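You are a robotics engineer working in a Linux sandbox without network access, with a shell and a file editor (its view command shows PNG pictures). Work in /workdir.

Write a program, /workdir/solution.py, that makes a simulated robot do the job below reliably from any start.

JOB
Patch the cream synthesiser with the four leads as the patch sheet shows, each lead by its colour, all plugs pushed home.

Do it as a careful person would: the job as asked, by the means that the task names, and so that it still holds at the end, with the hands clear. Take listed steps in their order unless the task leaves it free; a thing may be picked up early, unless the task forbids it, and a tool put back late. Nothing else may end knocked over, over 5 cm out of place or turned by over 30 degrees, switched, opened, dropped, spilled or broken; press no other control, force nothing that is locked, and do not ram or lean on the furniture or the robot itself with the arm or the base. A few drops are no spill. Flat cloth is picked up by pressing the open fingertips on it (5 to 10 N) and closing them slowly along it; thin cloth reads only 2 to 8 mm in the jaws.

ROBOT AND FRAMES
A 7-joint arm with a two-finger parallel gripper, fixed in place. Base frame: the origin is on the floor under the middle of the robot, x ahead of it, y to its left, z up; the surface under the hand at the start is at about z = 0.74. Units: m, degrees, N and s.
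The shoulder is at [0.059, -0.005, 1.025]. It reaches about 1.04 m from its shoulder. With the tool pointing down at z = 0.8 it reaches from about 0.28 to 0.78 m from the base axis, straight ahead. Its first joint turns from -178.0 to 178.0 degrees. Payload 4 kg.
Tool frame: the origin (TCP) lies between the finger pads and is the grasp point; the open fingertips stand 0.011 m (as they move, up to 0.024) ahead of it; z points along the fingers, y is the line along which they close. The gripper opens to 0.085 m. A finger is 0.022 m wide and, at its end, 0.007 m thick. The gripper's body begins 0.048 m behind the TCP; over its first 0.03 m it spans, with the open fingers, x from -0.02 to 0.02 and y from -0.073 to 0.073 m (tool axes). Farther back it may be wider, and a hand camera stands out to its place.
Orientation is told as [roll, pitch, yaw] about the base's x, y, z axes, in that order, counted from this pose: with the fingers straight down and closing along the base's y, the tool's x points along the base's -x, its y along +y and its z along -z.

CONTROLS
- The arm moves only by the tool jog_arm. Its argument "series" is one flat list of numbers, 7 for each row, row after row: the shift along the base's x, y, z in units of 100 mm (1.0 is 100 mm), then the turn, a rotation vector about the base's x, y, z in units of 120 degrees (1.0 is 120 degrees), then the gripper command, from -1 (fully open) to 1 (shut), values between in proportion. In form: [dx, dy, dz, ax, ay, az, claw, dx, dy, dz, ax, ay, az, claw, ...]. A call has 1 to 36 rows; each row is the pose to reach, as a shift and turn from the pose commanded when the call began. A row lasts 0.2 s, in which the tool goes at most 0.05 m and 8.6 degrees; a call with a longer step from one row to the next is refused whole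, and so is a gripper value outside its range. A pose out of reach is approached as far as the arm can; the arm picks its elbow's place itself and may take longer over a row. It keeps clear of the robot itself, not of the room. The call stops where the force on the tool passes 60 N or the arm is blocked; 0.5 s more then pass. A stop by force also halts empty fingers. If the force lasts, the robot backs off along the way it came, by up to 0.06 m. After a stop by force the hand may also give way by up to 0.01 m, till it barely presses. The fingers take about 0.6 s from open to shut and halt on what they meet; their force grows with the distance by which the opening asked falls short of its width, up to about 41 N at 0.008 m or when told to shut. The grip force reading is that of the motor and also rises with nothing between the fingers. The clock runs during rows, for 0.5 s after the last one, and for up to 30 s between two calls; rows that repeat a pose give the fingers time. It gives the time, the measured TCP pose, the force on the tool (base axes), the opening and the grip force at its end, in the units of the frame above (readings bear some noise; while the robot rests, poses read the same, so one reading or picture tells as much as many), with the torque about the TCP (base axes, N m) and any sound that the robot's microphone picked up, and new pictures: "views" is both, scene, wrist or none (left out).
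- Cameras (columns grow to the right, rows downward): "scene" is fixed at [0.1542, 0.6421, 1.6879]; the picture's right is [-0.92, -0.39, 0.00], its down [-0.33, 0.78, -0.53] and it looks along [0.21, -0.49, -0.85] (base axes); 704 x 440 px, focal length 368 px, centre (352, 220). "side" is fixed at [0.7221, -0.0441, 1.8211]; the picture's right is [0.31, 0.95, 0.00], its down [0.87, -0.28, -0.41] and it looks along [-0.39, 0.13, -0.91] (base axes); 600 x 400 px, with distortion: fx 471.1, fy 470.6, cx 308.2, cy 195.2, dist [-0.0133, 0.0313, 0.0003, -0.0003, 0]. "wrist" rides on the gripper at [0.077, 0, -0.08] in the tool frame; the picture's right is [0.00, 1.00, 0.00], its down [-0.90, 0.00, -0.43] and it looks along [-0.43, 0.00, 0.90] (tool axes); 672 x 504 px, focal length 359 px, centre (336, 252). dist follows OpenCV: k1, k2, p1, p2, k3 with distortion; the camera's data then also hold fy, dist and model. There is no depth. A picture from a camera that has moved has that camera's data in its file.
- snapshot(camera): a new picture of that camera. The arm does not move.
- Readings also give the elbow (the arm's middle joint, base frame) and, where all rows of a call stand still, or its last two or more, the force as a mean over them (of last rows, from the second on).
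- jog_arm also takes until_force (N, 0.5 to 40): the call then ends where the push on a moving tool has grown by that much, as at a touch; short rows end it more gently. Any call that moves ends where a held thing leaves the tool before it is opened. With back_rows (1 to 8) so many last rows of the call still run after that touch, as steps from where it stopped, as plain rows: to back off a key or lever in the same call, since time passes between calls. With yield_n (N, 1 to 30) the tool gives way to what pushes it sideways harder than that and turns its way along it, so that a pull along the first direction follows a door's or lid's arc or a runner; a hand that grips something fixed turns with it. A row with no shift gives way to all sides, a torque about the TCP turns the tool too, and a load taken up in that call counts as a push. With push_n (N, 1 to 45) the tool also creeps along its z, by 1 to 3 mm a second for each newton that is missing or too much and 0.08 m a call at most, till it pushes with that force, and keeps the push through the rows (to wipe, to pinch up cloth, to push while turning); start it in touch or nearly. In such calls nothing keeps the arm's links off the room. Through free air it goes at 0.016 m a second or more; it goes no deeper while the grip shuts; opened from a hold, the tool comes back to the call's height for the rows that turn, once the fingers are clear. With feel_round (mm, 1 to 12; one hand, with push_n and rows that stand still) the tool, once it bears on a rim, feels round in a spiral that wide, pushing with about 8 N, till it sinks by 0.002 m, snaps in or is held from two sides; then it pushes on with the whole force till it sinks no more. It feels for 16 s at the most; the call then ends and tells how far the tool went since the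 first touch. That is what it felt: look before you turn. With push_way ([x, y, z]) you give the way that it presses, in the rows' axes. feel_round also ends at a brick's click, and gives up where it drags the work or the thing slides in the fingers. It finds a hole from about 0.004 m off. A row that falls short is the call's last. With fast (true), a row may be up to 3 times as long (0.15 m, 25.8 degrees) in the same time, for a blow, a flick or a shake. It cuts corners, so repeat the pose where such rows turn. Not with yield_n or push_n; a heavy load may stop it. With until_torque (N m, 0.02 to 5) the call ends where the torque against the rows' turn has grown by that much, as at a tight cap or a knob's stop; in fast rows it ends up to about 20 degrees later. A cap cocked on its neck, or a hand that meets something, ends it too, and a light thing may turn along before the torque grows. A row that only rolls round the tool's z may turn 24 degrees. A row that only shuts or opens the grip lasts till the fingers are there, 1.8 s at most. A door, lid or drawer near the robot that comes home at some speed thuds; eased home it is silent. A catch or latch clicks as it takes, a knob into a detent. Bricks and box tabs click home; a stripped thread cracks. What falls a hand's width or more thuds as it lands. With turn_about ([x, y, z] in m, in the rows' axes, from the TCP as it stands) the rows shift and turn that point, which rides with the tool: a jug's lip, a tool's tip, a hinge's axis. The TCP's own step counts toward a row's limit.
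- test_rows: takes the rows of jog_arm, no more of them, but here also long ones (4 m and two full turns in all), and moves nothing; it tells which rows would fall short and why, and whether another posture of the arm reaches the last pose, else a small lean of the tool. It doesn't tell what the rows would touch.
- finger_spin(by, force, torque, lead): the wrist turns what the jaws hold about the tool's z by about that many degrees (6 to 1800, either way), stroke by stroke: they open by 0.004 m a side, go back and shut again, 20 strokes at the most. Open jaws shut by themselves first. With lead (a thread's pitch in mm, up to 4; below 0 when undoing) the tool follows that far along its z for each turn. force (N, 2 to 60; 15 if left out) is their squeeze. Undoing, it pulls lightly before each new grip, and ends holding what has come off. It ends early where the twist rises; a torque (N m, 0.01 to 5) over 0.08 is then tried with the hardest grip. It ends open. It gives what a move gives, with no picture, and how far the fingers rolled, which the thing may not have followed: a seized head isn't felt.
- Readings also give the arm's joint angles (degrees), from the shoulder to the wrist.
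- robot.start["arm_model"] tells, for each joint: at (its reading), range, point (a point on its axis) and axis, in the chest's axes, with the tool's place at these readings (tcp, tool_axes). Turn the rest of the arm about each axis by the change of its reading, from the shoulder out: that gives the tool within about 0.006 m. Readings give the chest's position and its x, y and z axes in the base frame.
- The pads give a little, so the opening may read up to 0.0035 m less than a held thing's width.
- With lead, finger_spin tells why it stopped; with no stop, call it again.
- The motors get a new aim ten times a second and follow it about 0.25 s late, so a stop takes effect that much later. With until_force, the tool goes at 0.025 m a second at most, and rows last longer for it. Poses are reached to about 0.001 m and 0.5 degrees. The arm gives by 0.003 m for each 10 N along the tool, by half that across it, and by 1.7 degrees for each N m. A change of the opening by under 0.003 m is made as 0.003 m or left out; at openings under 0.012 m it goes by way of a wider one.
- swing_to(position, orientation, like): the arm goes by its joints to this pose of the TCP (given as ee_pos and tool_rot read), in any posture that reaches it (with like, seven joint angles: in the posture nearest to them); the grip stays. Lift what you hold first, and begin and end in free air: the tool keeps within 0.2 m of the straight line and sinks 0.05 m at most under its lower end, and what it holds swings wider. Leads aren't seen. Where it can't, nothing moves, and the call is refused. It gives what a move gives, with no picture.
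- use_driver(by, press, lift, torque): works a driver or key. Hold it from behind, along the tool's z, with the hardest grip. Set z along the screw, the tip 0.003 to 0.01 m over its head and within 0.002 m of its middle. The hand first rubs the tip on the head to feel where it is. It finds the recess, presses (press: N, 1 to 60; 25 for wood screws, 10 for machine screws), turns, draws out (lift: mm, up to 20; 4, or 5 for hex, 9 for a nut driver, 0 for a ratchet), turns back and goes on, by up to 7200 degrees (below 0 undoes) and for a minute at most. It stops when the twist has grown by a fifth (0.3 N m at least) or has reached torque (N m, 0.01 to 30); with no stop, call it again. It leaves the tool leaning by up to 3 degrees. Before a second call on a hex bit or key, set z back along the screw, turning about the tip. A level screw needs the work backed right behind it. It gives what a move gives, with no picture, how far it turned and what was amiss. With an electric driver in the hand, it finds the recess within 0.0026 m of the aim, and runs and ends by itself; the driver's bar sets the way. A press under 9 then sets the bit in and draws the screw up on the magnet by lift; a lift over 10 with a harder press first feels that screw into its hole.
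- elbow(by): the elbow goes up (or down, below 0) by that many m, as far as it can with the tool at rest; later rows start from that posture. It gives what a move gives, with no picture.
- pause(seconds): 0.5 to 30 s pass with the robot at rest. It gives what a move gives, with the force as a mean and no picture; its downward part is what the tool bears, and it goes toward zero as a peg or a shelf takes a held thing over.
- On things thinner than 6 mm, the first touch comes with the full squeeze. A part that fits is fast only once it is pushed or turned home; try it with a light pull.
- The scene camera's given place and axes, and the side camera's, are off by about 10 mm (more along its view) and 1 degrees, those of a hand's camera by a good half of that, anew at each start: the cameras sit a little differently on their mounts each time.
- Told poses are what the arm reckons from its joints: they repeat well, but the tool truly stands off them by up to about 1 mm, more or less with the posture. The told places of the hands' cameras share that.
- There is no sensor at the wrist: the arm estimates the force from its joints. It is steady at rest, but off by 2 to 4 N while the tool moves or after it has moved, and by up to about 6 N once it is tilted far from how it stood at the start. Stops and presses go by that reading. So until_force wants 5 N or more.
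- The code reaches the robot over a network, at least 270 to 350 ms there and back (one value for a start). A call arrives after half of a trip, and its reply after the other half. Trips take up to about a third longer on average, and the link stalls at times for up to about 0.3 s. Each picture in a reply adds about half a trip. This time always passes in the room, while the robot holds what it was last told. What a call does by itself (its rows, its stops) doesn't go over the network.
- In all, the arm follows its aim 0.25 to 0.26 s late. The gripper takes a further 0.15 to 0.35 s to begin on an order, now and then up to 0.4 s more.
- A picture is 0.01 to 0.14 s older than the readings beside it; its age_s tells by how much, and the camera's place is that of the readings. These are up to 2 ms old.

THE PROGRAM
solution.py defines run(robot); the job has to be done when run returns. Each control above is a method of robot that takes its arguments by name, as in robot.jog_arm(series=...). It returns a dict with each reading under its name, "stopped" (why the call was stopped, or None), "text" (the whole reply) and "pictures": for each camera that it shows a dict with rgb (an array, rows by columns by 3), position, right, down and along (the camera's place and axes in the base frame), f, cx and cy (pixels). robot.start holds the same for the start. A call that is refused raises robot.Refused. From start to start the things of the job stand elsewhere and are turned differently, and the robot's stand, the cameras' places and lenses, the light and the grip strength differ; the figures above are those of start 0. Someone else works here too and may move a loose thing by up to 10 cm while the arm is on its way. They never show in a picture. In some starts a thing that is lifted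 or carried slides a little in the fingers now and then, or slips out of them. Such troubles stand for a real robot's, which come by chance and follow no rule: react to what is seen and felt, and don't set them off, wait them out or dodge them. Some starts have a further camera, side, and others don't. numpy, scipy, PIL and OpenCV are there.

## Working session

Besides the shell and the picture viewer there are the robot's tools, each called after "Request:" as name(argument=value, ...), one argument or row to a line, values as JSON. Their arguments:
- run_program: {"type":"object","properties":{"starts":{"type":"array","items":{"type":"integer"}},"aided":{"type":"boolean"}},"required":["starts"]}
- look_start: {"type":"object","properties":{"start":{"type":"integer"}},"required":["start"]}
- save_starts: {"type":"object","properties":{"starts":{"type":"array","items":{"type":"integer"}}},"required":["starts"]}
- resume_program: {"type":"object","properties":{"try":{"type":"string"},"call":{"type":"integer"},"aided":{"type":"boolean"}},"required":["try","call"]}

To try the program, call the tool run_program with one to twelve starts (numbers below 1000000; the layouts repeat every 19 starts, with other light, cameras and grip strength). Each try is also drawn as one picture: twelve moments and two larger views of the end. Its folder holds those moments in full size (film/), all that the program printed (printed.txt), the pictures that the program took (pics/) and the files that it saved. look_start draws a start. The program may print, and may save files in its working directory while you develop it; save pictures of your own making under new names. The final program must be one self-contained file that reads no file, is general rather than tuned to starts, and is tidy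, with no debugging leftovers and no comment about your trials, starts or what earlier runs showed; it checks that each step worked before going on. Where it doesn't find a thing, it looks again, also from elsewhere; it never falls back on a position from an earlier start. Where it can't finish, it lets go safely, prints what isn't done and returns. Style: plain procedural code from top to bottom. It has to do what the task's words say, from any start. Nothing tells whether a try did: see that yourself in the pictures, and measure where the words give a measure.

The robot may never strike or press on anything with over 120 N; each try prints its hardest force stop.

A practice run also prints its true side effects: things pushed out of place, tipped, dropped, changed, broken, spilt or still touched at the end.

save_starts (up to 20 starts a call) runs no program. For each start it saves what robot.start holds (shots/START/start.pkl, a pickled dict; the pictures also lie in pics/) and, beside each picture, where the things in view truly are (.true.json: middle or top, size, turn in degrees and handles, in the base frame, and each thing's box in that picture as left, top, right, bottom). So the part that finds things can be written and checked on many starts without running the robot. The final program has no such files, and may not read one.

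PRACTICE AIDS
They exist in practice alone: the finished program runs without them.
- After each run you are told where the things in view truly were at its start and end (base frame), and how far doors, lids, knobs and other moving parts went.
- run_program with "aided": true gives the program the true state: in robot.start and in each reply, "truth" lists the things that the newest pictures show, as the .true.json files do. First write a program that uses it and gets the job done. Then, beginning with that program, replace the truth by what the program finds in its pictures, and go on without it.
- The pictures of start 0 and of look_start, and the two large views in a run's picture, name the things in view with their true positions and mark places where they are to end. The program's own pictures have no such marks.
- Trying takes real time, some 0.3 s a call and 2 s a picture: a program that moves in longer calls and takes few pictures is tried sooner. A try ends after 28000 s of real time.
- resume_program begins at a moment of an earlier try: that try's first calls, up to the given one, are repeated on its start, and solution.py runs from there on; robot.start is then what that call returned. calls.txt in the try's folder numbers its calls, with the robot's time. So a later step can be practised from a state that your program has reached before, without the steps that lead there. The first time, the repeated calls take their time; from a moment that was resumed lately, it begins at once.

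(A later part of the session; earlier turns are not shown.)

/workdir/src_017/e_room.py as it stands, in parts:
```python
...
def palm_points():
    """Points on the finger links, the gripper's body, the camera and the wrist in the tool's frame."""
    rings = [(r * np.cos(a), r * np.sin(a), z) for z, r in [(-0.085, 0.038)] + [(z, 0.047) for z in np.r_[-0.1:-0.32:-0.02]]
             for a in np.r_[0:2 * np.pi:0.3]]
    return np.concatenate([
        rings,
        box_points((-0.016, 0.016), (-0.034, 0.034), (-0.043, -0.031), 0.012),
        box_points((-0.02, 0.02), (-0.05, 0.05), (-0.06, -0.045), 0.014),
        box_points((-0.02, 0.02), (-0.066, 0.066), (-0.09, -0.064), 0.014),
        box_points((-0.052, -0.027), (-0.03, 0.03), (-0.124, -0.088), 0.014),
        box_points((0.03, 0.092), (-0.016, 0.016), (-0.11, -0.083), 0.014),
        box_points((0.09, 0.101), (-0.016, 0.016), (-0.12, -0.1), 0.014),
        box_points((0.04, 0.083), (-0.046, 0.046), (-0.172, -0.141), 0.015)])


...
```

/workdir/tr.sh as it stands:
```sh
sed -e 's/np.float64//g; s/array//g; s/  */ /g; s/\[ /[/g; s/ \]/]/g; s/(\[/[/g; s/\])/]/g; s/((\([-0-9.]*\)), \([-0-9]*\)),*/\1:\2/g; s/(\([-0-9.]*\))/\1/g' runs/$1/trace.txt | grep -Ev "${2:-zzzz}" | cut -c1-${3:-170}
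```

View /workdir/v/a.png

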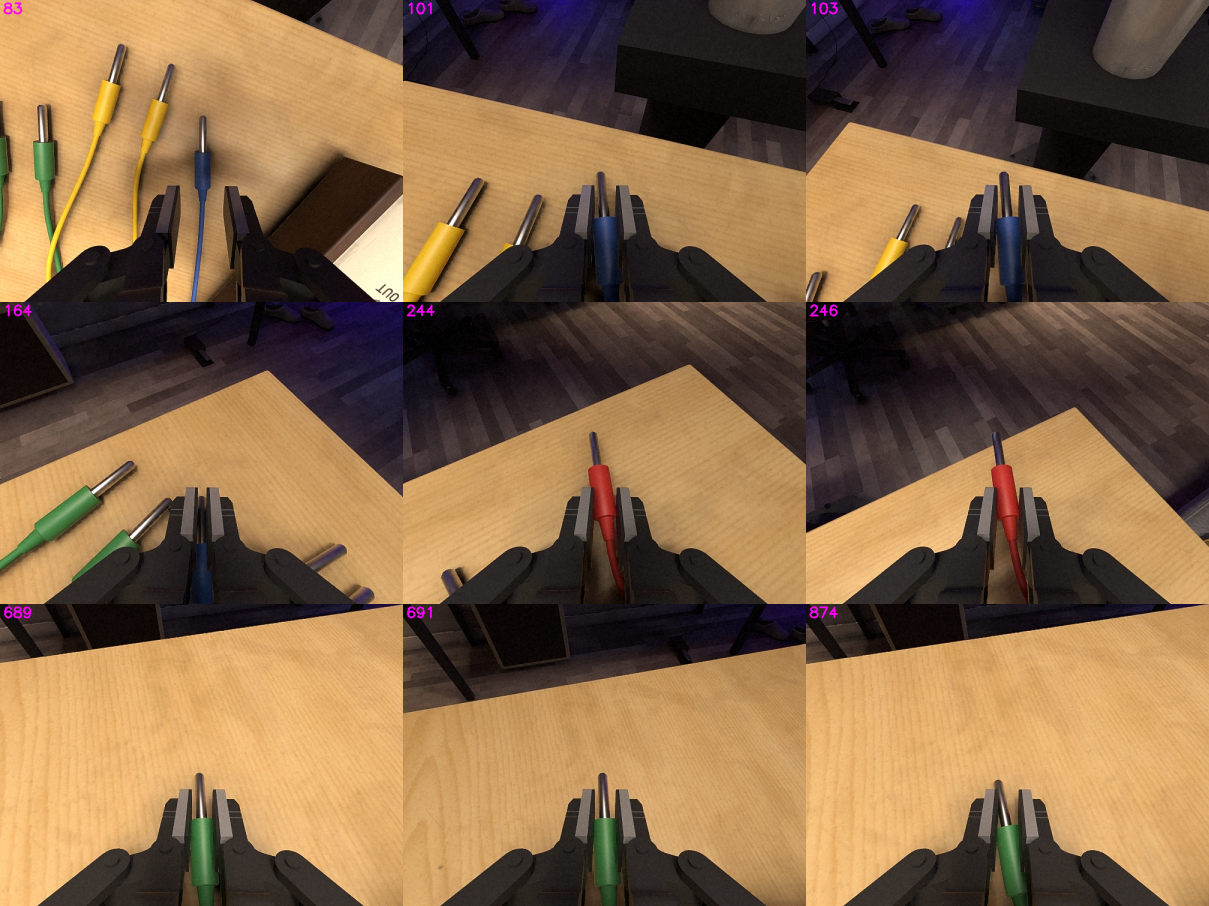

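```bash
cd /workdir; X='hold|holes|offset|again|aim|entered|gripped|lifted|carried True|TEXT None|known|stops so far|swept|wires|survey|leant|pushed True'; for s in 8 5 15; do echo == $s; sh tr.sh 017_start$s "$X" 400 | sed 's/ 0.024 / /; s/, 0.046)/)/; s/\[-\?[0-9]*\. .*\.\]$//' | cut -c1-120; done; sh tr.sh 017_start16 zzz 120 | sed -n '/^285 /,/^303 /p'
```

```text
== 8
37 80 plan 2.8236 (40, False, 0) False (3, 0) 
80 184 plan 4.0941 (15, False, 10) True (1, 1) 
141 322 plan 2.4055 (15, False, 0, 0.037) 0.02 True (3, 2) 
175 396 plan 3.543 (-45, False, 0, 0.037) True (3, 2) 
215 477 plan 3.4463 (-45, False, 0, 0.037) True (3, 2) 
238 523 GIVEUP 0.0141
259 569 plan 0.9957 (55, False, -10) False (3, 2) 
267 592 BLOCKED [0.0002 -0.0009 0.0041] [0.5 0.5 7.7]
268 595 NOPICK False 0.0236
281 625 plan 1.2203 (55, False, -10) False (3, 2) 
319 710 plan 1.1488 (55, False, -10) False (2, 0) 
355 792 plan 3.4995 (-15, False, 0) True (0, 0) 
417 926 plan 2.5255 (0, False, 0) True (1, 0) 
473 1055 plan 3.0203 (15, False, 0) True (2, 1) 
522 1164 plan 1.0785 (55, False, -25) False (1, 2) 
572 1282 inspect 4 [((3, 0), 0.0, 0.6785), ((1, 1), -0.0005, 0.6841), ((3, 2), -0.0005, 0.6896), ((2, 0), 0.0, 0.6744), 
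== 5
35 81 plan 1.9827 (55, False, 0) False (3, 2) 
71 168 plan 5.4958 (0, False, -10) True (2, 0) 
72 178 NOPATH False
72 178 NOPICK True 0.0236
82 195 plan 6.4926 (0, False, -10) True (2, 0) 
98 240 NOLEAN [0.3805 -0.0801 0.7547] 0.014
115 279 plan 0.8721 (55, False, -10) False (2, 0) 
157 373 plan 2.439 (46, False, 0) False (3, 0) 
199 467 plan 2.2786 (15, False, 0) True (1, 1) 
256 595 plan 2.8442 (15, False, 0) True (0, 0) 
307 719 plan 2.3839 (-15, False, 0) True (1, 0) 
331 775 GIVEUP 0.0137
354 831 plan 1.6798 (50, False, 10) False (1, 0) 
391 925 plan 1.3895 (60, False, 0) False (2, 1) 
429 1011 plan 1.8104 (46, False, 0) False (1, 2) 
485 1157 inspect 4 [((3, 2), -0.0015, 0.5614), ((2, 0), 0.0, 0.6204), ((3, 0), -0.001, 0.6968), ((1, 1), 0.0005, 0.6413)
== 15
35 81 plan 2.7268 (40, False, 0) False (3, 0) 
74 180 plan 5.8676 (5, True) True None 
104 262 plan 2.588 (50, False, -10) False (1, 1) 
113 289 TEXT stopped in row 1: the force on the tool passed its limit at 60 N (the readings are from after the stop); th
114 292 NOPICK False 0.0
129 327 plan 2.8983 (15, False, -10) True (1, 1) 
152 376 GIVEUP 0.014
180 436 plan 1.841 (46, False, 0) False (1, 1) 
227 538 plan 2.3183 (15, False, 0) True (0, 0) 
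278 656 plan 2.3331 (0, False, 0) True (1, 0) 
315 740 MOVED 0.2194 False [0.0192 0.0818 0. 0.]
318 746 MOVED 0.3644 True [-0.0194 -0.0834 0. -0.0024]
343 799 plan 1.1827 (55, False, 0) False (3, 2) 
357 836 MOVED 0.3155 True [-0. 0.0024 0. 0.002]
386 894 plan 2.4513 (15, False, 0) True (2, 0) 
437 1008 plan 2.0677 (15, False, 0) True (2, 1) 
489 1115 plan 1.0974 (55, False, -25) False (1, 2) 
530 1218 inspect 4 [((3, 0), 0.0, 0.6916), ((1, 1), 0.0015, 0.6803), ((0, 0), -0.0005, 0.7009), ((1, 0), -0.0005, 0.6856
285 659 hold 0.877 [0.0233 0.0007 0.0631] 55.3624
290 669 hold 0.8731 [0.0235 0.001 0.0626] 54.7791
290 669 holes 9 True
290 669 offset [0.0001 0.0002 0.] 8
290 669 aim [-0.0002 -0. 0.0553] 0.3527
292 674 hold 0.8422 [0.0233 0.0007 0.0625] 55.1058
292 674 holes 10 True
292 674 offset [-0.0001 0.0003 0.] 9
292 674 aim [-0.0001 0.0001 0.0164] 0.1293
294 678 entered [-0.0002 0.0002 0.0009] [0.8 0.2 -0.6]
295 680 entered [-0.0002 0.0004 0.0009] [0.8 0. -1.1]
296 680 MISS
299 685 entered [-0.0004 0.0016 0.0007] [0.8 -0.3 -0.1]
300 687 entered [-0.0005 0.0019 0.0007] [0.8 -0.5 -0.4]
301 687 MISS
304 692 entered [0.0007 -0.0014 0.0006] [0.4 0.7 -0.9]
305 694 entered [0.0007 -0.0013 0.0007] [0.6 0.1 -0.8]
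306 694 MISS
309 698 entered [-0.0013 -0.0004 0.0007] [1.4 -0.3 -1.6]
310 700 entered [-0.0012 -0.0005 0.0006] [0.7 -0.3 -2.3]
311 700 MISS
314 705 entered [0.0014 0.0004 0.0007] [0.2 -1.2 -1.4]
315 707 entered [0.0022 0.0011 0.0004] [0.3 -1. -2.4]
316 707 MISS
319 710 hold 0.8317 [0.0232 0.0004 0.062] 55.017
319 710 holes 10 True
319 710 offset [-0. -0.0003 0.] 8
319 710 aim [-0.0012 0.0004 0.0164] 0.4154
321 714 entered [0.0009 -0. 0.0008] [0.7 0. -0.8]
322 716 entered [0.0008 0.0002 0.0008] [0.7 0.2 -1.5]
323 716 MISS
326 721 entered [0.0002 0.0011 0.0009] [-0.6 0.1 -1.3]
327 723 entered [0.0001 0.0014 0.0009] [0.1 0.2 -2.]
328 723 MISS
331 728 entered [0.0002 -0.0017 0.001] [1.2 0. -0.7]
332 730 entered [0.0002 -0.0014 0.001] [0.3 -0.4 -0.9]
333 730 MISS
336 734 entered [-0.0017 -0.0009 0.0009] [-0.1 0.1 0.7]
337 736 entered [-0.0018 -0.0006 0.0009] [0. 0.6 -0.2]
338 736 MISS
341 741 entered [0.0024 0.0006 0.001] [-1.4 0.4 -1.1]
342 743 entered [0.0023 0.0009 0.0009] [-0.4 0.5 -0.6]
343 743 MISS
346 746 hold 0.8183 [0.0231 0.0009 0.0615] 53.8795
346 746 holes 10 True
346 746 offset [0. -0.0002 0.] 7
346 746 aim [-0.0007 -0.0006 0.0157] 0.7132
347 746 GIVEUP 0.0136
364 786 wires 3 {'blue': 0.072}
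369 796 survey red [([0.3091, 0.5496, 0.7475], [-0.09, 1. , 0.01], 0.87)]
369 796 plan 1.0596 (55, False, 0, 0.046) 0.024 False (0, 0) [29. 51. -22. 117. 54. -34. -1.]
374 810 again 0.9558 1.0 0.875
377 818 gripped 0.0136 [-0.9 1.8 3.9]
379 822 hold 0.9136 [0.0233 0.0006 0.0643] 54.994
384 835 hold 0.9416 [0.024 0.0002 0.0638] 52.9643
384 835 holes 3 True
384 835 offset [0.0003 0.0004 0.] 3
384 835 aim [-0.0007 -0.0007 0.0555] 0.9269
386 838 hold 1.0117 [0.0239 0.0003 0.0635] 52.6827
386 838 holes 3 True
386 838 offset [0.0005 0.0004 0.] 3
386 838 aim [-0.0006 0.0004 0.0157] 0.8761
388 844 entered [0.0005 0.0006 -0.0111] [-1.6 -1.6 5.]
392 850 TEXT None : snap
393 852 pushed True [9.7:9 6.0:8 3.3:8 1.1:8] [-0. 0.0009 -0.0299] [-6.7 -3.9 17.]
403 881 wires 3 {'blue': 0.07, 'red': 0.075}
413 901 survey red [([0.3911, 0.3705, 0.7474], [-0.99, -0.13, -0.02], 0.88)]
413 901 plan 2.997 (15, False, 0, 0.046) 0.024 True (1, 0) [38. 47. -8. 79. -2. 65. 144.]
418 921 again 0.8479 1.0 0.8366
421 929 gripped 0.0136 [-0.1 0.1 2.3]
425 944 carried True 0.0136
434 958 leant 0.014 [0. 2.4 1.8] [0.0006 -0.0011 0.0002]
436 962 hold 0.8259 [0.0183 0.0011 0.0571] 54.9632
440 978 hold 0.8594 [0.0176 0.0003 0.0572] 56.655
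440 978 holes 7 True
440 978 offset [-0.0003 -0.0004 0.] 6
440 978 aim [0.0008 0.0006 0.055] 0.9388
442 982 hold 0.9249 [0.0177 0.0005 0.0571] 57.0222
442 982 holes 7 True
442 982 offset [-0.0001 -0.0006 0.] 6
442 982 aim [-0.0004 0.0011 0.0162] 0.5858
444 987 entered [-0.0003 -0.0002 -0.0109] [-1.9 0.8 8.2]
451 998 pushed False [11.9:13 11.5:17 5.3:13 4.9:16 4.6:21 4.4:25 4.1:29] [-0.0006 0.001 -0.0269] [-9.8 -3.2 37.6]
456 1005 shifted 0.067 0.0076
464 1018 TEXT None : snap
465 1019 pushed True [4.9:0 4.9:5 5.0:10 4.9:15 4.7:20 4.5:25 4.2:28 1.1:29] [0.0023 0.0006 -0.0299] [-4.6 -3. 37.7]
476 1045 wires 3 {'blue': 0.071, 'red': 0.082}
481 1057 survey yellow [([0.37 , -0.1595, 0.7477], [-1. , 0.05, -0.04], 0.81), ([0.3742, -0.14 , 0.7475], [-1. , 0.03, -
481 1057 plan 5.3164 (5, False) 0.024 True None [-16. 31. 5. 112. -4. 37. -144.]
485 1073 again 0.8953 0.93333334 0.7982
489 1082 gripped 0.0028 [-0.2 0.1 1.5]
492 1092 carried True 0.0028
504 1118 wires 3 {'blue': 0.071, 'red': 0.079}
509 1130 survey yellow [([0.3457, -0.2494, 0.7472], [-0.98, -0.19, -0.01], 0.86), ([0.3575, -0.1785, 0.7473], [-0.99, -0
509 1130 plan 1.1429 (55, False, 0, 0.046) 0.024 False (3, 2) [-11. 62. 18. 75. 14. 91. -149.]
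512 1138 again 0.9372 1.0 0.861
515 1146 gripped 0.0136 [-1.1 0.6 0.9]
517 1150 hold 0.9179 [0.0233 -0.0001 0.0639] 54.765
520 1159 hold 0.9255 [0.0231 0. 0.0641] 54.6936
520 1159 holes 8 True
520 1159 offset [-0.0007 -0.0003 0.] 7
520 1159 aim [-0.0003 0.0002 0.0549] 0.5108
522 1162 hold 0.9423 [0.0235 0.0002 0.0637] 55.175
522 1162 holes 7 True
522 1162 offset [-0.0005 -0.0008 0.] 6
522 1162 aim [0.0011 0.0007 0.0163] 0.3689
524 1168 entered [-0.0001 0.0006 -0.0119] [-0.8 0.4 3.7]
528 1174 TEXT None : snap
529 1176 pushed True [11.4:14 6.6:11 4.0:11 0.8:12] [-0.0004 0.0006 -0.0301] [-1.6 1.1 21.4]
540 1201 wires 3 {'blue': 0.07, 'red': 0.082, 'yellow': 0.063}
545 1213 survey yellow [([0.3274, -0.1354, 0.7472], [-0.43, -0.9 , 0.01], 0.8)]
545 1213 plan 2.0388 (46, False, 0, 0.046) 0.024 False (2, 0) [30. 44. 25. 120. 27. 50. -146.]
550 1228 again 0.9481 1.0 0.83
553 1236 gripped 0.014 [0.9 -0.1 0.6]
555 1239 hold 0.9358 [0.0302 0.0008 0.0583] 46.2569
562 1254 hold 0.9215 [0.0295 0.0011 0.0581] 46.1576
562 1254 holes 6 True
562 1254 offset [-0.0007 -0.0004 0.] 5
562 1254 aim [0.0001 0.0005 0.0548] 0.2438
564 1257 hold 0.9252 [0.0295 0.001 0.0579] 46.2251
564 1257 holes 5 True
564 1257 offset [-0.0007 -0.0003 0.] 4
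564 1257 aim [-0.0004 -0.0009 0.0159] 0.289
566 1263 entered [-0.0001 0.0006 -0.0116] [-1.4 1.6 3.7]
571 1271 TEXT None : snap
572 1272 pushed True [12.3:12 11.7:17 7.4:14 5.4:16 1.5:16] [-0.0001 0.0005 -0.0298] [-4.4 0. 20.8]
583 1297 wires 3 {'blue': 0.069, 'red': 0.071, 'yellow': 0.074}
589 1310 survey green [([0.4494, -0.2545, 0.7475], [-0.97, -0.26, -0.01], 0.89), ([0.4375, -0.2148, 0.7476], [-0.96, -0.
589 1310 plan 1.5458 (55, False, 0, 0.046) 0.024 False (2, 1) [-6. 68. 16. 56. 13. 102. -147.]
593 1322 again 0.925 1.0 0.8659
596 1329 gripped 0.014 [0. 0.4 0.6]
598 1333 hold 0.9443 [0.0244 0. 0.0645] 54.8446
603 1344 hold 0.8748 [0.0237 -0.0003 0.0636] 54.8412
603 1344 holes 5 True
603 1344 offset [-0.0002 -0.0002 0.] 5
603 1344 aim [-0.0006 0.0003 0.0551] 0.3074
605 1348 hold 0.838 [0.0239 0.0001 0.064] 54.9519
605 1348 holes 4 True
605 1348 offset [-0.0005 -0.0007 0.] 4
605 1348 aim [0.0014 0.0005 0.0157] 0.2105
607 1353 entered [0. 0.0004 -0.0117] [-0.1 0.2 7.]
610 1358 TEXT None : snap
611 1360 pushed True [7.9:9 5.2:9 2.2:10] [0.0001 0.0003 -0.0298] [-2.7 -1.9 18.5]
622 1386 wires 3 {'blue': 0.069, 'red': 0.073, 'yellow': 0.065, 'green': 0.075}
633 1406 survey green [([0.5571, -0.0476, 0.7503], [-0.13, -0.98, -0.15], 0.86)]
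633 1406 plan 3.4721 (-15, False, 0, 0.037) 0.024 True (1, 2) [-25. 44. -5. 91. -24. 54. -61.]
637 1418 again 0.8337 1.0 0.809
640 1426 gripped 0.014 [0.2 0.2 3.9]
644 1440 carried True 0.014
654 1456 leant 0.0064 [-0.2 0.6 3.2] [0.0008 0.0013 0.0032]
664 1481 wires 3 {'blue': 0.067, 'red': 0.071, 'yellow': 0.08, 'green': 0.074}
669 1493 survey green [([0.5965, -0.062 , 0.7474], [0.17, -0.99, -0.02], 0.86)]
669 1493 plan 2.9624 (0, False, 0, 0.046) 0.024 True (1, 2) [-8. 44. -2. 84. 0. 53. -74.]
673 1506 again 0.8503 1.0 0.8147
676 1514 gripped 0.0136 [-0.1 0. 2.1]
680 1529 carried True 0.0136
689 1546 leant 0.0136 [1.5 1.4 1.1] [0.0001 -0. 0.0001]
691 1549 hold 0.6596 [-0.0061 -0.0017 0.0491] 78.9036
692 1549 GIVEUP 0.0136
708 1590 wires 3 {'blue': 0.067, 'red': 0.069, 'yellow': 0.084, 'green': 0.072}
714 1604 survey green [([0.6052, -0.0507, 0.7471], [0.18, -0.98, 0.], 0.85)]
714 1604 plan 2.9378 (0, False, 0, 0.046) 0.024 True (1, 2) [-6. 45. -2. 82. 1. 53. -76.]
719 1617 again 0.8318 1.0 0.8191
722 1625 gripped 0.0136 [-0.5 -0.9 1.7]
726 1639 carried True 0.0136
735 1656 leant 0.014 [3. -0.1 -1.6] [0.0001 -0.0005 0.0005]
737 1660 hold 0.6162 [-0.0109 -0.0023 0.0526] 78.6767
738 1660 GIVEUP 0.014
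754 1700 wires 3 {'blue': 0.065, 'red': 0.073, 'yellow': 0.073, 'green': 0.071}
759 1712 survey green [([0.6054, -0.0489, 0.7473], [0.16, -0.99, -0.01], 0.87)]
759 1712 plan 2.9864 (0, False, 0, 0.046) 0.024 True (1, 2) [-7. 45. -2. 82. 0. 54. -75.]
763 1726 again 0.8471 1.0 0.8315
766 1734 gripped 0.0136 [0. -0.4 1.]
770 1748 carried True 0.0136
779 1763 leant 0.014 [0.5 0.6 -0.5] [0.0006 -0. 0.]
781 1767 hold 0.5825 [-0.0224 -0.0002 0.0506] 80.8403
782 1767 GIVEUP 0.014
798 1807 wires 3 {'blue': 0.064, 'red': 0.07, 'yellow': 0.082, 'green': 0.07}
806 1824 survey green [([0.6015, -0.0509, 0.7473], [0.14, -0.99, -0.01], 0.91)]
806 1824 plan 2.9196 (0, False, 0, 0.046) 0.024 True (1, 2) [-7. 44. -2. 83. 0. 53. -76.]
811 1838 again 0.8443 1.0 0.8669
814 1846 gripped 0.014 [0.3 -1.1 1.7]
818 1860 carried True 0.0136
827 1874 leant 0.0064 [1.2 0. 3.7] [0.0007 0.0003 0.0036]
837 1899 wires 3 {'blue': 0.068, 'red': 0.079, 'yellow': 0.079, 'green': 0.073}
848 1927 inspect 4 [((3, 0), -0.001, 0.7198), ((1, 1), -0.001, 0.7405), ((0, 0), -0.0005, 0.6922), ((1, 0), -0.001, 0.66
853 1936 survey green [([0.6089, -0.0674, 0.7477], [0.22, -0.98, -0.], 0.87)]
853 1936 plan 2.9626 (0, False, 0, 0.046) 0.024 True (1, 2) [-12. 46. -8. 81. 7. 54. -76.]
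858 1949 again 0.8558 1.0 0.8386
861 1956 gripped 0.014 [-0.6 0.5 0.5]
865 1971 carried True 0.0136
874 1987 leant 0.014 [0. -1.4 0.8] [-0.0003 0.0005 0.0003]
876 1990 hold 0.5806 [-0.0348 -0.0011 0.0525] 69.6464
880 2002 hold 0.5019 [-0.0352 -0.0006 0.0523] 68.4779
880 2002 holes 5 True
880 2002 offset [-0.0004 -0.0027 0.] 1
880 2002 aim [0.0006 0.0028 0.0545] 0.6663
882 2005 hold 0.5291 [-0.0354 -0.0006 0.0525] 68.1676
882 2005 holes 4 False
882 2005 offset [0.0002 0.0005 0.] 4
882 2005 aim [-0.0013 -0.0034 0.0165] 0.7973
884 2007 hold 0.5298 [-0.0349 0. 0.0531] 68.4394
884 2007 holes 5 True
884 2007 offset [0.0012 0.0047 0.] 1
884 2007 aim [-0.0009 -0.0045 0.0157] 0.3536
886 2010 hold 0.5119 [-0.0354 -0.0003 0.0528] 67.8558
886 2010 holes 5 True
886 2010 offset [0. -0.0004 0.] 5
886 2010 aim [0.0016 0.0048 0.0162] 0.3557
888 2012 hold 0.5287 [-0.0353 -0.0007 0.0528] 68.5324
888 2012 holes 5 True
888 2012 offset [0.0007 0.0048 0.] 1
888 2012 aim [-0.0014 -0.0049 0.0159] 0.1915
890 2014 hold 0.5336 [-0.0356 -0.0006 0.0529] 68.2355
890 2014 holes 5 True
890 2014 offset [0. -0.0011 0.] 1
890 2014 aim [0.0006 0.0055 0.0158] 0.2968
892 2016 hold 0.545 [-0.0355 -0.0004 0.0527] 68.213
892 2016 holes 4 False
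892 2016 offset [0.0003 0.0005 0.] 4
892 2016 aim [-0.0004 -0.0012 0.0156] 0.3563
894 2021 entered [0.0002 0. -0.0135] [1. -0.3 0.3]
899 2029 pushed False [4.3:0 3.2:5 0.4:4 -2.0:4 -4.1:7] [-0.0004 0.0007 -0.0351] [-1.3 0.4 7.6]
904 2036 shifted 0.067 0.0
905 2036 TRAPPED
909 2042 shifted 0.046 0.0
920 2067 wires 3 {'blue': 0.066, 'red': 0.078, 'yellow': 0.071, 'green': 0.074}
930 2094 inspect 4 [((3, 0), -0.0005, 0.6914), ((1, 1), -0.001, 0.7194), ((0, 0), 0.0, 0.6949), ((1, 0), -0.001, 0.6729)
945 2121 survey green [([0.5081, 0.3032, 0.8059], [0.92, 0.38, -0.05], 0.9)]
945 2121 plan 1.8391 (50, False, 0, 0.046) 0.024 False (1, 2) [56. 29. 17. 132. -19. -26. -2.]
950 2134 again 0.9516 1.0 0.8907
953 2142 gripped 0.014 [0.8 -0.5 2.6]
955 2145 hold 0.9119 [0.0271 0.0003 0.0613] 50.1462
960 2156 hold 0.8547 [0.0264 0.0003 0.0612] 49.6284
960 2156 holes 5 True
960 2156 offset [0.0002 0.0007 0.] 5
960 2156 aim [0.0007 -0.0007 0.0546] 0.5023
962 2159 hold 0.8597 [0.026 0. 0.0613] 50.0138
962 2159 holes 5 True
962 2159 offset [-0.0001 0.0007 0.] 5
962 2159 aim [-0.0001 -0.0001 0.0164] 0.1877
964 2164 entered [-0. 0.0001 -0.0125] [1. -0.2 4.5]
968 2171 TEXT None : snap
969 2173 pushed True [10.2:9 7.0:10 4.1:10 1.2:11] [0.0005 0.0002 -0.0298] [-3.2 -1.7 18.5]
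979 2200 wires 3 {'blue': 0.066, 'red': 0.076, 'yellow': 0.073, 'green': 0.076}
989 2227 inspect 4 [((3, 0), -0.001, 0.6863), ((1, 1), -0.001, 0.6913), ((0, 0), 0.0005, 0.6929), ((1, 0), -0.001, 0.666
```

```bash
cd /workdir; wc -l src/*.py; cat build.sh; cat src/a_head.py src/b_cam.py
```

```text
  112 src/a_head.py
   51 src/b_cam.py
  155 src/c_synth.py
   77 src/d_arm.py
  113 src/e_room.py
  157 src/f_move.py
   52 src/g_sheet.py
  282 src/h_plug.py
  196 src/i_survey.py
  211 src/j_plan.py
  303 src/k_act.py
   85 src/l_main.py
   40 src/z_debug.py
 1834 total
cd /workdir && cat src/[a-z]_*.py > solution.py && python3 -c "import ast;ast.parse(open('solution.py').read())" && wc -l solution.py
"""Patch the synthesiser as its patch sheet shows.

Lengths are in metres and in the base frame; angles are in radians unless a name says otherwise.
A plug is told by its tip and by its axis, which points from the cable to the tip.
"""
from types import SimpleNamespace

import cv2
import numpy as np
from scipy import ndimage
from scipy.optimize import least_squares, minimize
from scipy.spatial.transform import Rotation

UP = np.array([0.0, 0.0, 1.0])
TOOL_DOWN = np.diag([-1.0, 1.0, -1.0])
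CAMERA_IN_TOOL = np.array([0.077, 0.0, -0.08])
INKS = {"red": (1.0, 0.0), "blue": (-0.45, -0.9), "yellow": (0.15, 1.0), "green": (-0.8, 0.6)}  # in chroma
COLOURS = tuple(INKS)

# The synthesiser in its own frame: u to the right, v to the back, from the middle of its panel.
SYNTH_HEIGHT, NUT = 0.058, 0.0008
SYNTH_HALF = (0.185, 0.105)
SOCKETS = {(col, row): ((col - 1.5) * 0.085, 0.0187 - 0.044 * row) for col in range(4) for row in range(3)}
KNOBS = [((col - 1.5) * 0.085, 0.064) for col in range(4)]

# The sheet: the height of its middle, its lean, and its socket symbols in the order of SOCKETS.
SHEET_MIDDLE, SHEET_LEAN = 0.133, np.radians(30)
SYMBOL_RIGHT = np.array([(col - 1.5) * 0.0968 for col, _ in SOCKETS])
SYMBOL_UP = np.array([(1 - row) * 0.0714 for _, row in SOCKETS])

# A plug, measured from its tip.
PIN, MIDDLE, BARREL_END, PLUG_LENGTH = 0.030, 0.046, 0.062, 0.074
PIN_RADIUS, BARREL_RADIUS = 0.0032, 0.007

CABLE_LENGTH, CABLE_STEP = 0.4, 0.008
UNSEEN = 0.15       # how much a hidden place counts as showing a cable

OPENING = 0.024     # of the fingers round a plug
FLOOR_GAP = 0.0008  # least room between the fingertips and what a plug lies on
HOVER = 0.06        # height from which a plug is approached, and to which it is lifted
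AIM_HEIGHT = 0.055  # of a plug's tip over its socket when it arrives there
ARM_STIFFNESS = 2400  # N/m

W = SimpleNamespace()  # the robot and all that is known of the world


# ---------------------------------------------------------------- geometry

def unit(v):
    return np.asarray(v, float) / np.linalg.norm(v)


def heading(angle):
    return np.array([np.cos(angle), np.sin(angle), 0.0])


def turn(rotvec):
    return Rotation.from_rotvec(rotvec).as_matrix()


def rotation_of(rpy_deg):
    return Rotation.from_euler("xyz", rpy_deg, degrees=True).as_matrix() @ TOOL_DOWN


def rpy_of(R):
    return Rotation.from_matrix(R @ TOOL_DOWN.T).as_euler("xyz", degrees=True)


def synth_point(u, v, height=0.0, synth=None):
    """The place of a point given in the synthesiser's frame; a synth is (x, y, panel z, yaw)."""
    s = W.synth if synth is None else synth
    u, v, height = (np.asarray(k, float)[..., None] for k in (u, v, height))
    return s[:3] + u * heading(s[3]) + v * heading(s[3] + np.pi / 2) + height * UP


def synth_uv(points):
    d = points - W.synth[:3]
    return d @ heading(W.synth[3]), d @ heading(W.synth[3] + np.pi / 2)


def apart(synth, other):
    """About how far the synthesiser's ends lie apart between two poses."""
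    return np.linalg.norm((synth - other) * [1, 1, 0, 0.15])


def off_synth(points):
    """How far points lie outside the synthesiser, seen from above; negative inside."""
    u, v = synth_uv(points)
    return np.maximum(abs(u) - SYNTH_HALF[0], abs(v) - SYNTH_HALF[1])


def support(points):
    """The height of the panel or table under points."""
    return np.where(off_synth(points) < 0, W.synth[2], W.table)


def socket_point(socket):
    return synth_point(*SOCKETS[socket])


def free_sockets(colour):
    return [socket for socket in W.patch[colour] if socket not in W.seated]


def anchors(colour):
    """Where a lead leaves those of its plugs that stand in sockets."""
    return [socket_point(socket) + (PLUG_LENGTH - PIN) * UP for socket in W.seated if W.seated[socket] == colour]


def slack(colour, ends):
    """For rows of places: how much farther the lead could easily reach."""
    return np.min([np.ones(len(ends))] + [0.35 - np.linalg.norm(ends - a, axis=1) for a in anchors(colour)], 0)


# ---------------------------------------------------------------- the hand camera

def camera_pose(pic, mount=None):
    """Place and axes of the camera, corrected by the measured error of its mount."""
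    mount = W.mount if mount is None else mount
    R = Rotation.from_matrix(np.c_[pic["right"], pic["down"], pic["along"]]).as_matrix()
    return np.array(pic["position"]) + R @ mount[:3], R @ turn(mount[3:])


def project(pic, points, mount=None):
    origin, R = camera_pose(pic, mount)
    local = (points - origin) @ R
    return local[..., :2] / np.maximum(local[..., 2:], 1e-3) * pic["f"] + [pic["cx"] - 0.5, pic["cy"] - 0.5]


def rays(pic, pixels, mount=None):
    origin, R = camera_pose(pic, mount)
    flat = (np.asarray(pixels, float) - [pic["cx"] - 0.5, pic["cy"] - 0.5]) / pic["f"]
    return origin, flat @ R[:, :2].T + R[:, 2]


def on_level(pic, pixels, z, mount=None):
    origin, ray = rays(pic, pixels, mount)
    return origin + ray * ((z - origin[2]) / ray[..., 2:])


def in_picture(pic, pixels, margin=0):
    rows, columns = pic["rgb"].shape[:2]
    return ((pixels >= margin) & (pixels < [columns - margin, rows - margin])).all(-1)


def sample(image, pixels, outside=0.0):
    pixels = np.clip(pixels, -1e4, 1e4).astype(np.float32)
    return cv2.remap(image, pixels[..., 0], pixels[..., 1], cv2.INTER_LINEAR, borderValue=(outside,) * 4)


def blur(image, sigma):
    return cv2.GaussianBlur(image, (0, 0), sigma)


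def log_grey(pic):
    return np.log(pic["rgb"].astype(np.float32).mean(2) + 15)


def level_grid(centre, half_x, half_y, step):
    """Points of a level grid; the first index runs along x, the second along y."""
    x, y = np.meshgrid(np.arange(-half_x, half_x + step / 2, step), np.arange(-half_y, half_y + step / 2, step),
                       indexing="ij")
    return np.stack([x, y, 0 * x], -1) + centre
```

```bash
cd /workdir; cat src/k_act.py src/l_main.py
```

```text
# ---------------------------------------------------------------- handling a plug

def holding():
    return W.gap > 0.003


def on_barrel():
    return 0.0105 < W.gap < 0.016


def held_tip():
    return W.p + W.R @ W.hold.tip


def tip_to(place, **options):
    return glide(place - W.R @ W.hold.tip, **options)


def approach(p):
    """Go the last bit of the way to a grip gently. Tells whether nothing was in the way."""
    for force in (7, 10):
        glide(p, step=0.002, until_force=force)
        if np.linalg.norm(W.p - p) < 0.002:
            return True
    return False


def look_again(plug):
    """The plug as one more picture shows it, or None if it or the synthesiser has been moved."""
    pic = snapshot()
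    plug = refine_plug(plug.pics + [pic], plug)
    shown = sample(unhidden(pic), project(pic, plug.tip - np.c_[np.r_[0:PLUG_LENGTH:0.005]] * plug.axis)[None]).mean()
    fit = plug_score([pic], plug.colour, plug.tip[None], plug.axis[None], 1.6)[0]
    trace('again', fit, shown, plug.quality)
    return None if follow_synth([pic]) or fit < 0.5 * ramp(shown, 0.3, 0.8) - 0.02 else plug


def pick(plan):
    """Grip the planned plug, if it still lies there, and lift it. Tells whether it is held."""
    update_room(W.loose)
    set_fingers(plan.grip.opening)
    plug = look_again(plan.plug) if travel(plan.q) else None
    p, R = (k[0] for k in grip_poses([plan.grip], (plug or plan.plug).tip, (plug or plan.plug).axis))
    if plug is not None:
        if pull(p + 0.016 * plug_frame(plug.axis) @ plan.grip.back, R) and approach(p):
            if plan.grip.on_cable:
                touch_down(0.004)
            W.hold = hold_of(plan.grip, plug.colour)
            W.courses.pop(plug.colour, None)
            set_fingers(0.0)
        else:
            trace('BLOCKED', W.p - p, W.force, pic=True)
        trace('gripped', W.gap, W.force)
        pull(W.p + HOVER * UP)
        update_room([other for other in W.loose if other is not plan.plug], plug.colour)
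        if W.opening == 0 and (holding() or plan.grip.on_cable):
            return True
    trace('NOPICK', plug is None, W.gap)
    W.failed_grips.append((p, R))
    return False


def set_down():
    """Lower the held plug to what lies under it."""
    W.last_seen[W.hold.colour] = W.p + W.R @ W.hold.middle
    W.last_seen[W.hold.colour][2] = support(W.p)
    lowest = min(held_tip()[2], W.p[2] + (finger_points(W.gap) @ W.R[2]).min())
    if not touch_down(max(lowest - support(W.p) - 0.012, 0.001), force=8, step=0.005):
        touch_down(0.016)
    jog(0.001 * UP)


def let_go():
    set_fingers(OPENING + 0.002)
    pull(W.p + HOVER * UP)


def lean_over(first):
    """With the plug lying between the loosened fingers, lean the hand over and grip anew. Tells whether it holds."""
    axis, middle = unit(W.R @ W.hold.axis * [1, 1, 0]), W.p + W.R @ W.hold.middle
    if abs(middle[2] - support(middle) - BARREL_RADIUS) > 0.006 or not on_barrel():
        trace('NOLEAN', middle, W.gap)
        return False
    tip = np.r_[middle[:2], support(middle) + BARREL_RADIUS] + MIDDLE * axis
    set_fingers(0.018)
    for tilt in np.linspace(first.kind[0], 55, 1 + int(np.ceil((55 - first.kind[0]) / 19)))[1:]:
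        glide(*(k[0] for k in grip_poses([grip(tilt)], tip, axis)))
    W.hold = hold_of(grip(55), W.hold.colour)
    set_fingers(0.0)
    trace('leant', W.gap, W.force, W.p - grip_poses([grip(55)], tip, axis)[0][0], pic=True)
    return on_barrel() and pull(W.p + HOVER * UP)


def see_hold():
    """Measure anew how the plug sits in the hand. Gives the picture, or None if no plug is seen there."""
    pic = snapshot()
    hold = measure_hold(pic, W.hold) if holding() else None
    if hold is None:
        return None
    if W.hold.quality and np.linalg.norm(hold.tip - W.hold.tip) < 0.002 and hold.axis @ W.hold.axis > 0.998:
        hold = plug_at(hold.colour, (hold.middle + W.hold.middle) / 2, unit(hold.axis + W.hold.axis), hold.quality)
    W.hold = hold
    return pic


def carry_over(socket):
    """Take the held plug to stand over a socket. Tells whether it got there."""
    update_room([plug for plug in W.loose if plug.colour != W.hold.colour], W.hold.colour)
    return any(holding() and travel(q, W.hold) for _, q in rate_pluggings(W.hold, socket, W.q)[:4])


def refind_socket(pic, socket):
    """The socket's place as this picture shows it, or None if the holes aren't where they were."""
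    holes = find_holes(pic, 0.004, 0.003)
    trace('holes', len(holes), socket in holes)
    if not holes:
        return None
    offsets = np.array([on_level(pic, pixel, W.synth[2] + NUT) - NUT * UP - socket_point(s) for s, pixel in holes.items()])
    weights = np.array([1 / (0.03 + np.linalg.norm(socket_point(s) - socket_point(socket))) for s in holes])
    agreed = np.linalg.norm(offsets[:, None] - offsets, axis=2) < 0.001
    weights *= agreed[np.argmax(agreed @ weights)]
    trace('offset', np.average(offsets, 0, weights**2), (weights > 0).sum())
    return socket_point(socket) + np.average(offsets, 0, weights**2)


def aim(socket):
    """Bring the held plug upright over its socket, looking after each move. Gives the socket's place, or None."""
    for _ in range(8):
        pic = see_hold()
        moved = pic is not None and follow_synth([pic])
        target = None if pic is None else refind_socket(pic, socket)
        if target is None:
            return None
        lean = Rotation.align_vectors([-UP], [W.R @ W.hold.axis])[0]
        R, off = lean.as_matrix() @ W.R, held_tip() - target
        trace('aim', off, np.degrees(lean.magnitude()))
        if moved or lean.magnitude() > np.radians(6):
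            if not carry_over(socket):
                return None
        elif np.hypot(*off[:2]) > 0.0015 or off[2] > 0.02 or lean.magnitude() > np.radians(2):
            pull(target + 0.016 * UP - R @ W.hold.tip, R)
        else:
            return target
    return None


def enter(target):
    """Lower the plug gently, at the target and then just beside it. Tells whether its pin went into the socket."""
    behind = unit(-W.R[:, 2] * [1, 1, 0])
    for back, side in ((0, 0), (0.0018, 0), (-0.0018, 0), (0, 0.0018), (0, -0.0018)):
        tip_to(target + back * behind + side * np.cross(UP, behind) + 0.005 * UP)
        for force in (7, 10):
            touch_down(held_tip()[2] - target[2] + 0.014, force=force)
            trace('entered', held_tip() - target, W.force)
            if held_tip()[2] < target[2] - 0.007:
                return holding()
        trace('MISS', pic=True)
        jog(0.005 * UP)
    return False


def push_home(target, extra):
    """Push the held plug down its socket in small steps, then ease off. Tells whether it snapped home.

    Near home the push may grow by extra newtons over what the way there took.
    """
    home, rest, stiffest = target[2] - PIN - 0.001, W.force[2], 0.0
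    W.snapped = False
    jog(min(home + 0.005 - held_tip()[2], 0) * UP, step=0.004, hold=2)
    steps = []
    for _ in range(14):
        left, force = held_tip()[2] - home, W.force[2] - rest
        steps.append((round(left * 1000, 1), round(force)))
        stiffest = max(stiffest, force) if left > 0.007 else stiffest
        if W.snapped or left < -0.004 or force > 42 or (left < 0.007 and force > max(stiffest, 12) + extra):
            break
        jog(-0.003 * UP, hold=2)
    if W.snapped:
        jog(-0.002 * UP, hold=2)
    trace('pushed', W.snapped, steps, held_tip() - target, W.force)
    jog(np.clip((W.force[2] - rest) / ARM_STIFFNESS, 0, 0.018) * UP, step=0.005)
    return W.snapped


def standing_hold(way, depth):
    """The hold of a plug that stands upright in the fingers as they lean now, gripped so far from its tip."""
    return hold_of(grip(np.degrees(np.arcsin(-W.R[2, 2])), way=way, depth=depth), W.hold.colour)


def shift_grip(target, way, depth):
    """Grip the plug that stands a little proud in the socket anew, so far from its tip."""
    set_fingers(OPENING)
    W.hold = standing_hold(way, depth)
    tip_to(target + (0.004 - PIN) * UP, step=0.01)
    set_fingers(0.0)
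    trace('shifted', way, W.gap, pic=True)


def push_by_shoulder(target):
    """Push a standing plug with the fingertips behind its barrel, where they can't slide. Tells whether it snapped."""
    for way in BARREL_END + np.array([0.005, 0.01, 0.016]):
        shift_grip(target, way, 0.007)
        if not on_barrel():
            W.hold = standing_hold(BARREL_END - 0.001, 0.007)
            return holding() and push_home(target, 40)
    return False


def sweep(target, way, stroke):
    """With the held plug's pin, push a lead that lies by the socket along the panel, as far as there is room."""
    tips = target + np.c_[np.r_[-0.014:stroke:0.002]] * way
    p = tips - W.R @ W.hold.tip
    free = widen(W.room.fingers, 0.01)[cell(tips)] < W.synth[2] + 0.005
    free &= hand_room(p, np.tile(W.R, (len(p), 1, 1)), W.gap) > 0.003
    p = p[np.cumprod(free) > 0]
    trace('sweep', way, len(p))
    if len(p):
        glide(p[0] + 0.012 * UP)
        glide(p[0], step=0.004)
        glide(p[-1], step=0.005, until_force=7)
        trace('swept', W.force, pic=True)
        jog(0.012 * UP)


def seat(socket):
    """Push the held plug home; while a lead lies under its barrel, pull it out and sweep that lead away.

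    Tells whether the plug ends in the socket. W.snapped tells whether it is home.
    """
    W.snapped, misses, first = False, 0, np.arctan2(W.R[1, 1], W.R[0, 1])
    for attempt in range(8):
        target = aim(socket)
        if target is None or misses == 2:
            return False
        if not enter(target):
            misses += 1
        elif push_home(target, 10) or push_by_shoulder(target) or attempt == 7:
            return True
        else:
            trace('TRAPPED', pic=True)
            shift_grip(target, MIDDLE, 0.0055)
            tip_to(target + 0.016 * UP, step=0.005)
            if not see_hold():
                return True
            sweep(target, heading(first + 2.4 * attempt), 0.035 + 0.004 * attempt)
        tip_to(target + 0.016 * UP)
    return False


def leave_standing(socket):
    """Open the fingers round a plug that stands in its socket, and draw them off it."""
    W.seated[socket] = W.hold.colour
    W.unsnapped = W.unsnapped - {socket} if W.snapped else W.unsnapped | {socket}
    set_fingers(OPENING + 0.002)
    jog(-0.04 * W.R[:, 2], step=0.012)


def carry_out(plan):
    """Take the planned plug to a better place, to its socket, or both; if that fails, lay it back."""
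    if not pick(plan):
        return
    colour, back = plan.plug.colour, plan.q
    if plan.there is not None:
        arrived = travel(plan.there, W.hold)
        trace('carried', arrived, W.gap)
        set_down()
        back = plan.there if arrived else back
        if not (arrived and plan.socket and lean_over(plan.grip)):
            W.moves[colour] += 1
            return let_go()
    if on_barrel() and see_hold() and carry_over(plan.socket) and seat(plan.socket):
        leave_standing(plan.socket)
        for other in W.loose:
            if other.colour == colour and other is not plan.plug:
                away = (other.middle - socket_point(plan.socket)) * [1, 1, 0]
                W.last_seen[colour] = other.middle - unit(away) * max(0, np.linalg.norm(away) - 0.32)
        return
    trace('GIVEUP', W.gap, pic=True)
    if holding():
        travel(back, W.hold)
        set_down()
    let_go()


def push_again(socket):
    """Go to a plug that stands proud in its socket, and push it home."""
    W.hold, target = hold_of(grip(55), W.seated.pop(socket)), socket_point(socket)
    update_room()
    options = rate_pluggings(W.hold, socket, W.q)
    W.seated[socket] = W.hold.colour
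    update_room()
    set_fingers(OPENING + 0.002)
    for _, q in options[:4]:
        R = forward(q[None])[1][0]
        p = target + (0.025 - PIN) * UP - R @ W.hold.tip
        back, reached = inverse(p[None] - 0.04 * R[:, 2], R[None], q[None], ease=False)
        if reached[0] and travel(back[0]) and approach(p):
            push_by_shoulder(target)
            W.snapped |= socket not in W.unsnapped
            W.courses.pop(W.hold.colour, None)
            return leave_standing(socket)


# ---------------------------------------------------------------- the job

def begin(robot):
    W.robot, W.snapped, W.opening = robot, False, OPENING
    W.table, W.mount, W.synth, W.sheet, W.hold = 0.74, np.zeros(6), None, None, None
    W.seated, W.unsnapped, W.courses, W.last_seen, W.loose, W.failed_grips = {}, set(), {}, {}, [], []
    W.moves = {colour: 0 for colour in COLOURS}
    W.cables = {colour: np.zeros(MAP.shape[:2], np.uint8) for colour in COLOURS}
    W.clutter = np.where(MAP[..., 0] > 0.62, 0.28, 0.08)
    read_arm(robot.start)
    note(robot.start)
    update_room()
    glide(np.r_[W.p[:2], max(W.p[2], 1.1)])


def get_to_know_the_table():
    """Find the synthesiser, read the sheet and map the table. Gives what went wrong, or None."""
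    whole = locate_synth()
    if whole is None:
        return "the synthesiser wasn't found"
    W.wood = wood_colour(whole)
    if not find_patch():
        return "the patch sheet couldn't be read"
    for _ in range(3):
        map_table(whole)
        update_room()
        feel_panel()
        measured = W.synth if measure_synth() else None
        whole = locate_synth() or whole
        if measured is not None and apart(W.synth, measured) < 0.015:
            break
    else:
        return "the synthesiser's sockets couldn't be measured"
    W.synth = measured
    map_table(whole)
    map_cables([whole])
    for colour in COLOURS:
        spots = [on_level(whole, pixel, W.table) for pixel in thick_spots(whole, colour)]
        spots = [spot for spot in spots if W.bare[cell(spot)]][:2]
        if spots:
            W.last_seen[colour] = np.mean([s for s in spots if np.linalg.norm(s - spots[0]) < 0.1], 0)
    trace('known', W.synth, W.mount, W.patch, W.last_seen)
    return None


def patch_lead(colour):
    """Work on a lead till both its plugs are in, or nothing more can be done for it now."""
    for _ in range(6):
        if not free_sockets(colour):
            return
        plugs = survey(colour)
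        trace('survey', colour, [(p.middle, p.axis.round(2), round(p.quality, 2)) for p in plugs])
        plan = plan_next(plugs)
        if plan is None:
            trace('NOPLAN')
            return
        trace('plan', plan.cost, plan.grip.kind, plan.grip.opening, plan.there is not None, plan.socket, np.degrees(plan.q).round())
        carry_out(plan)
        look_over()


def patch_all():
    """Patch the leads, the nearest first, then check them and do over what is amiss. Gives what is left undone."""
    order = sorted(COLOURS, key=lambda c: off_synth(W.last_seen[c]) if c in W.last_seen else 1.0)
    for _ in range(4):
        for colour in order:
            patch_lead(colour)
        proud = inspect()
        if not proud and len(W.seated) == 2 * len(COLOURS):
            return []
        for socket in proud:
            push_again(socket)
            look_over()
    return ([f"a {colour} plug isn't in its socket" for colour in COLOURS for _ in free_sockets(colour)]
            + [f"a {W.seated[socket]} plug isn't pushed home" for socket in inspect()])


def run(robot):
    begin(robot)
    trouble = get_to_know_the_table()
    undone = [trouble] if trouble else patch_all()
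    overview()
    print("Not done: " + "; ".join(undone) if undone else "All four leads are patched.")
```

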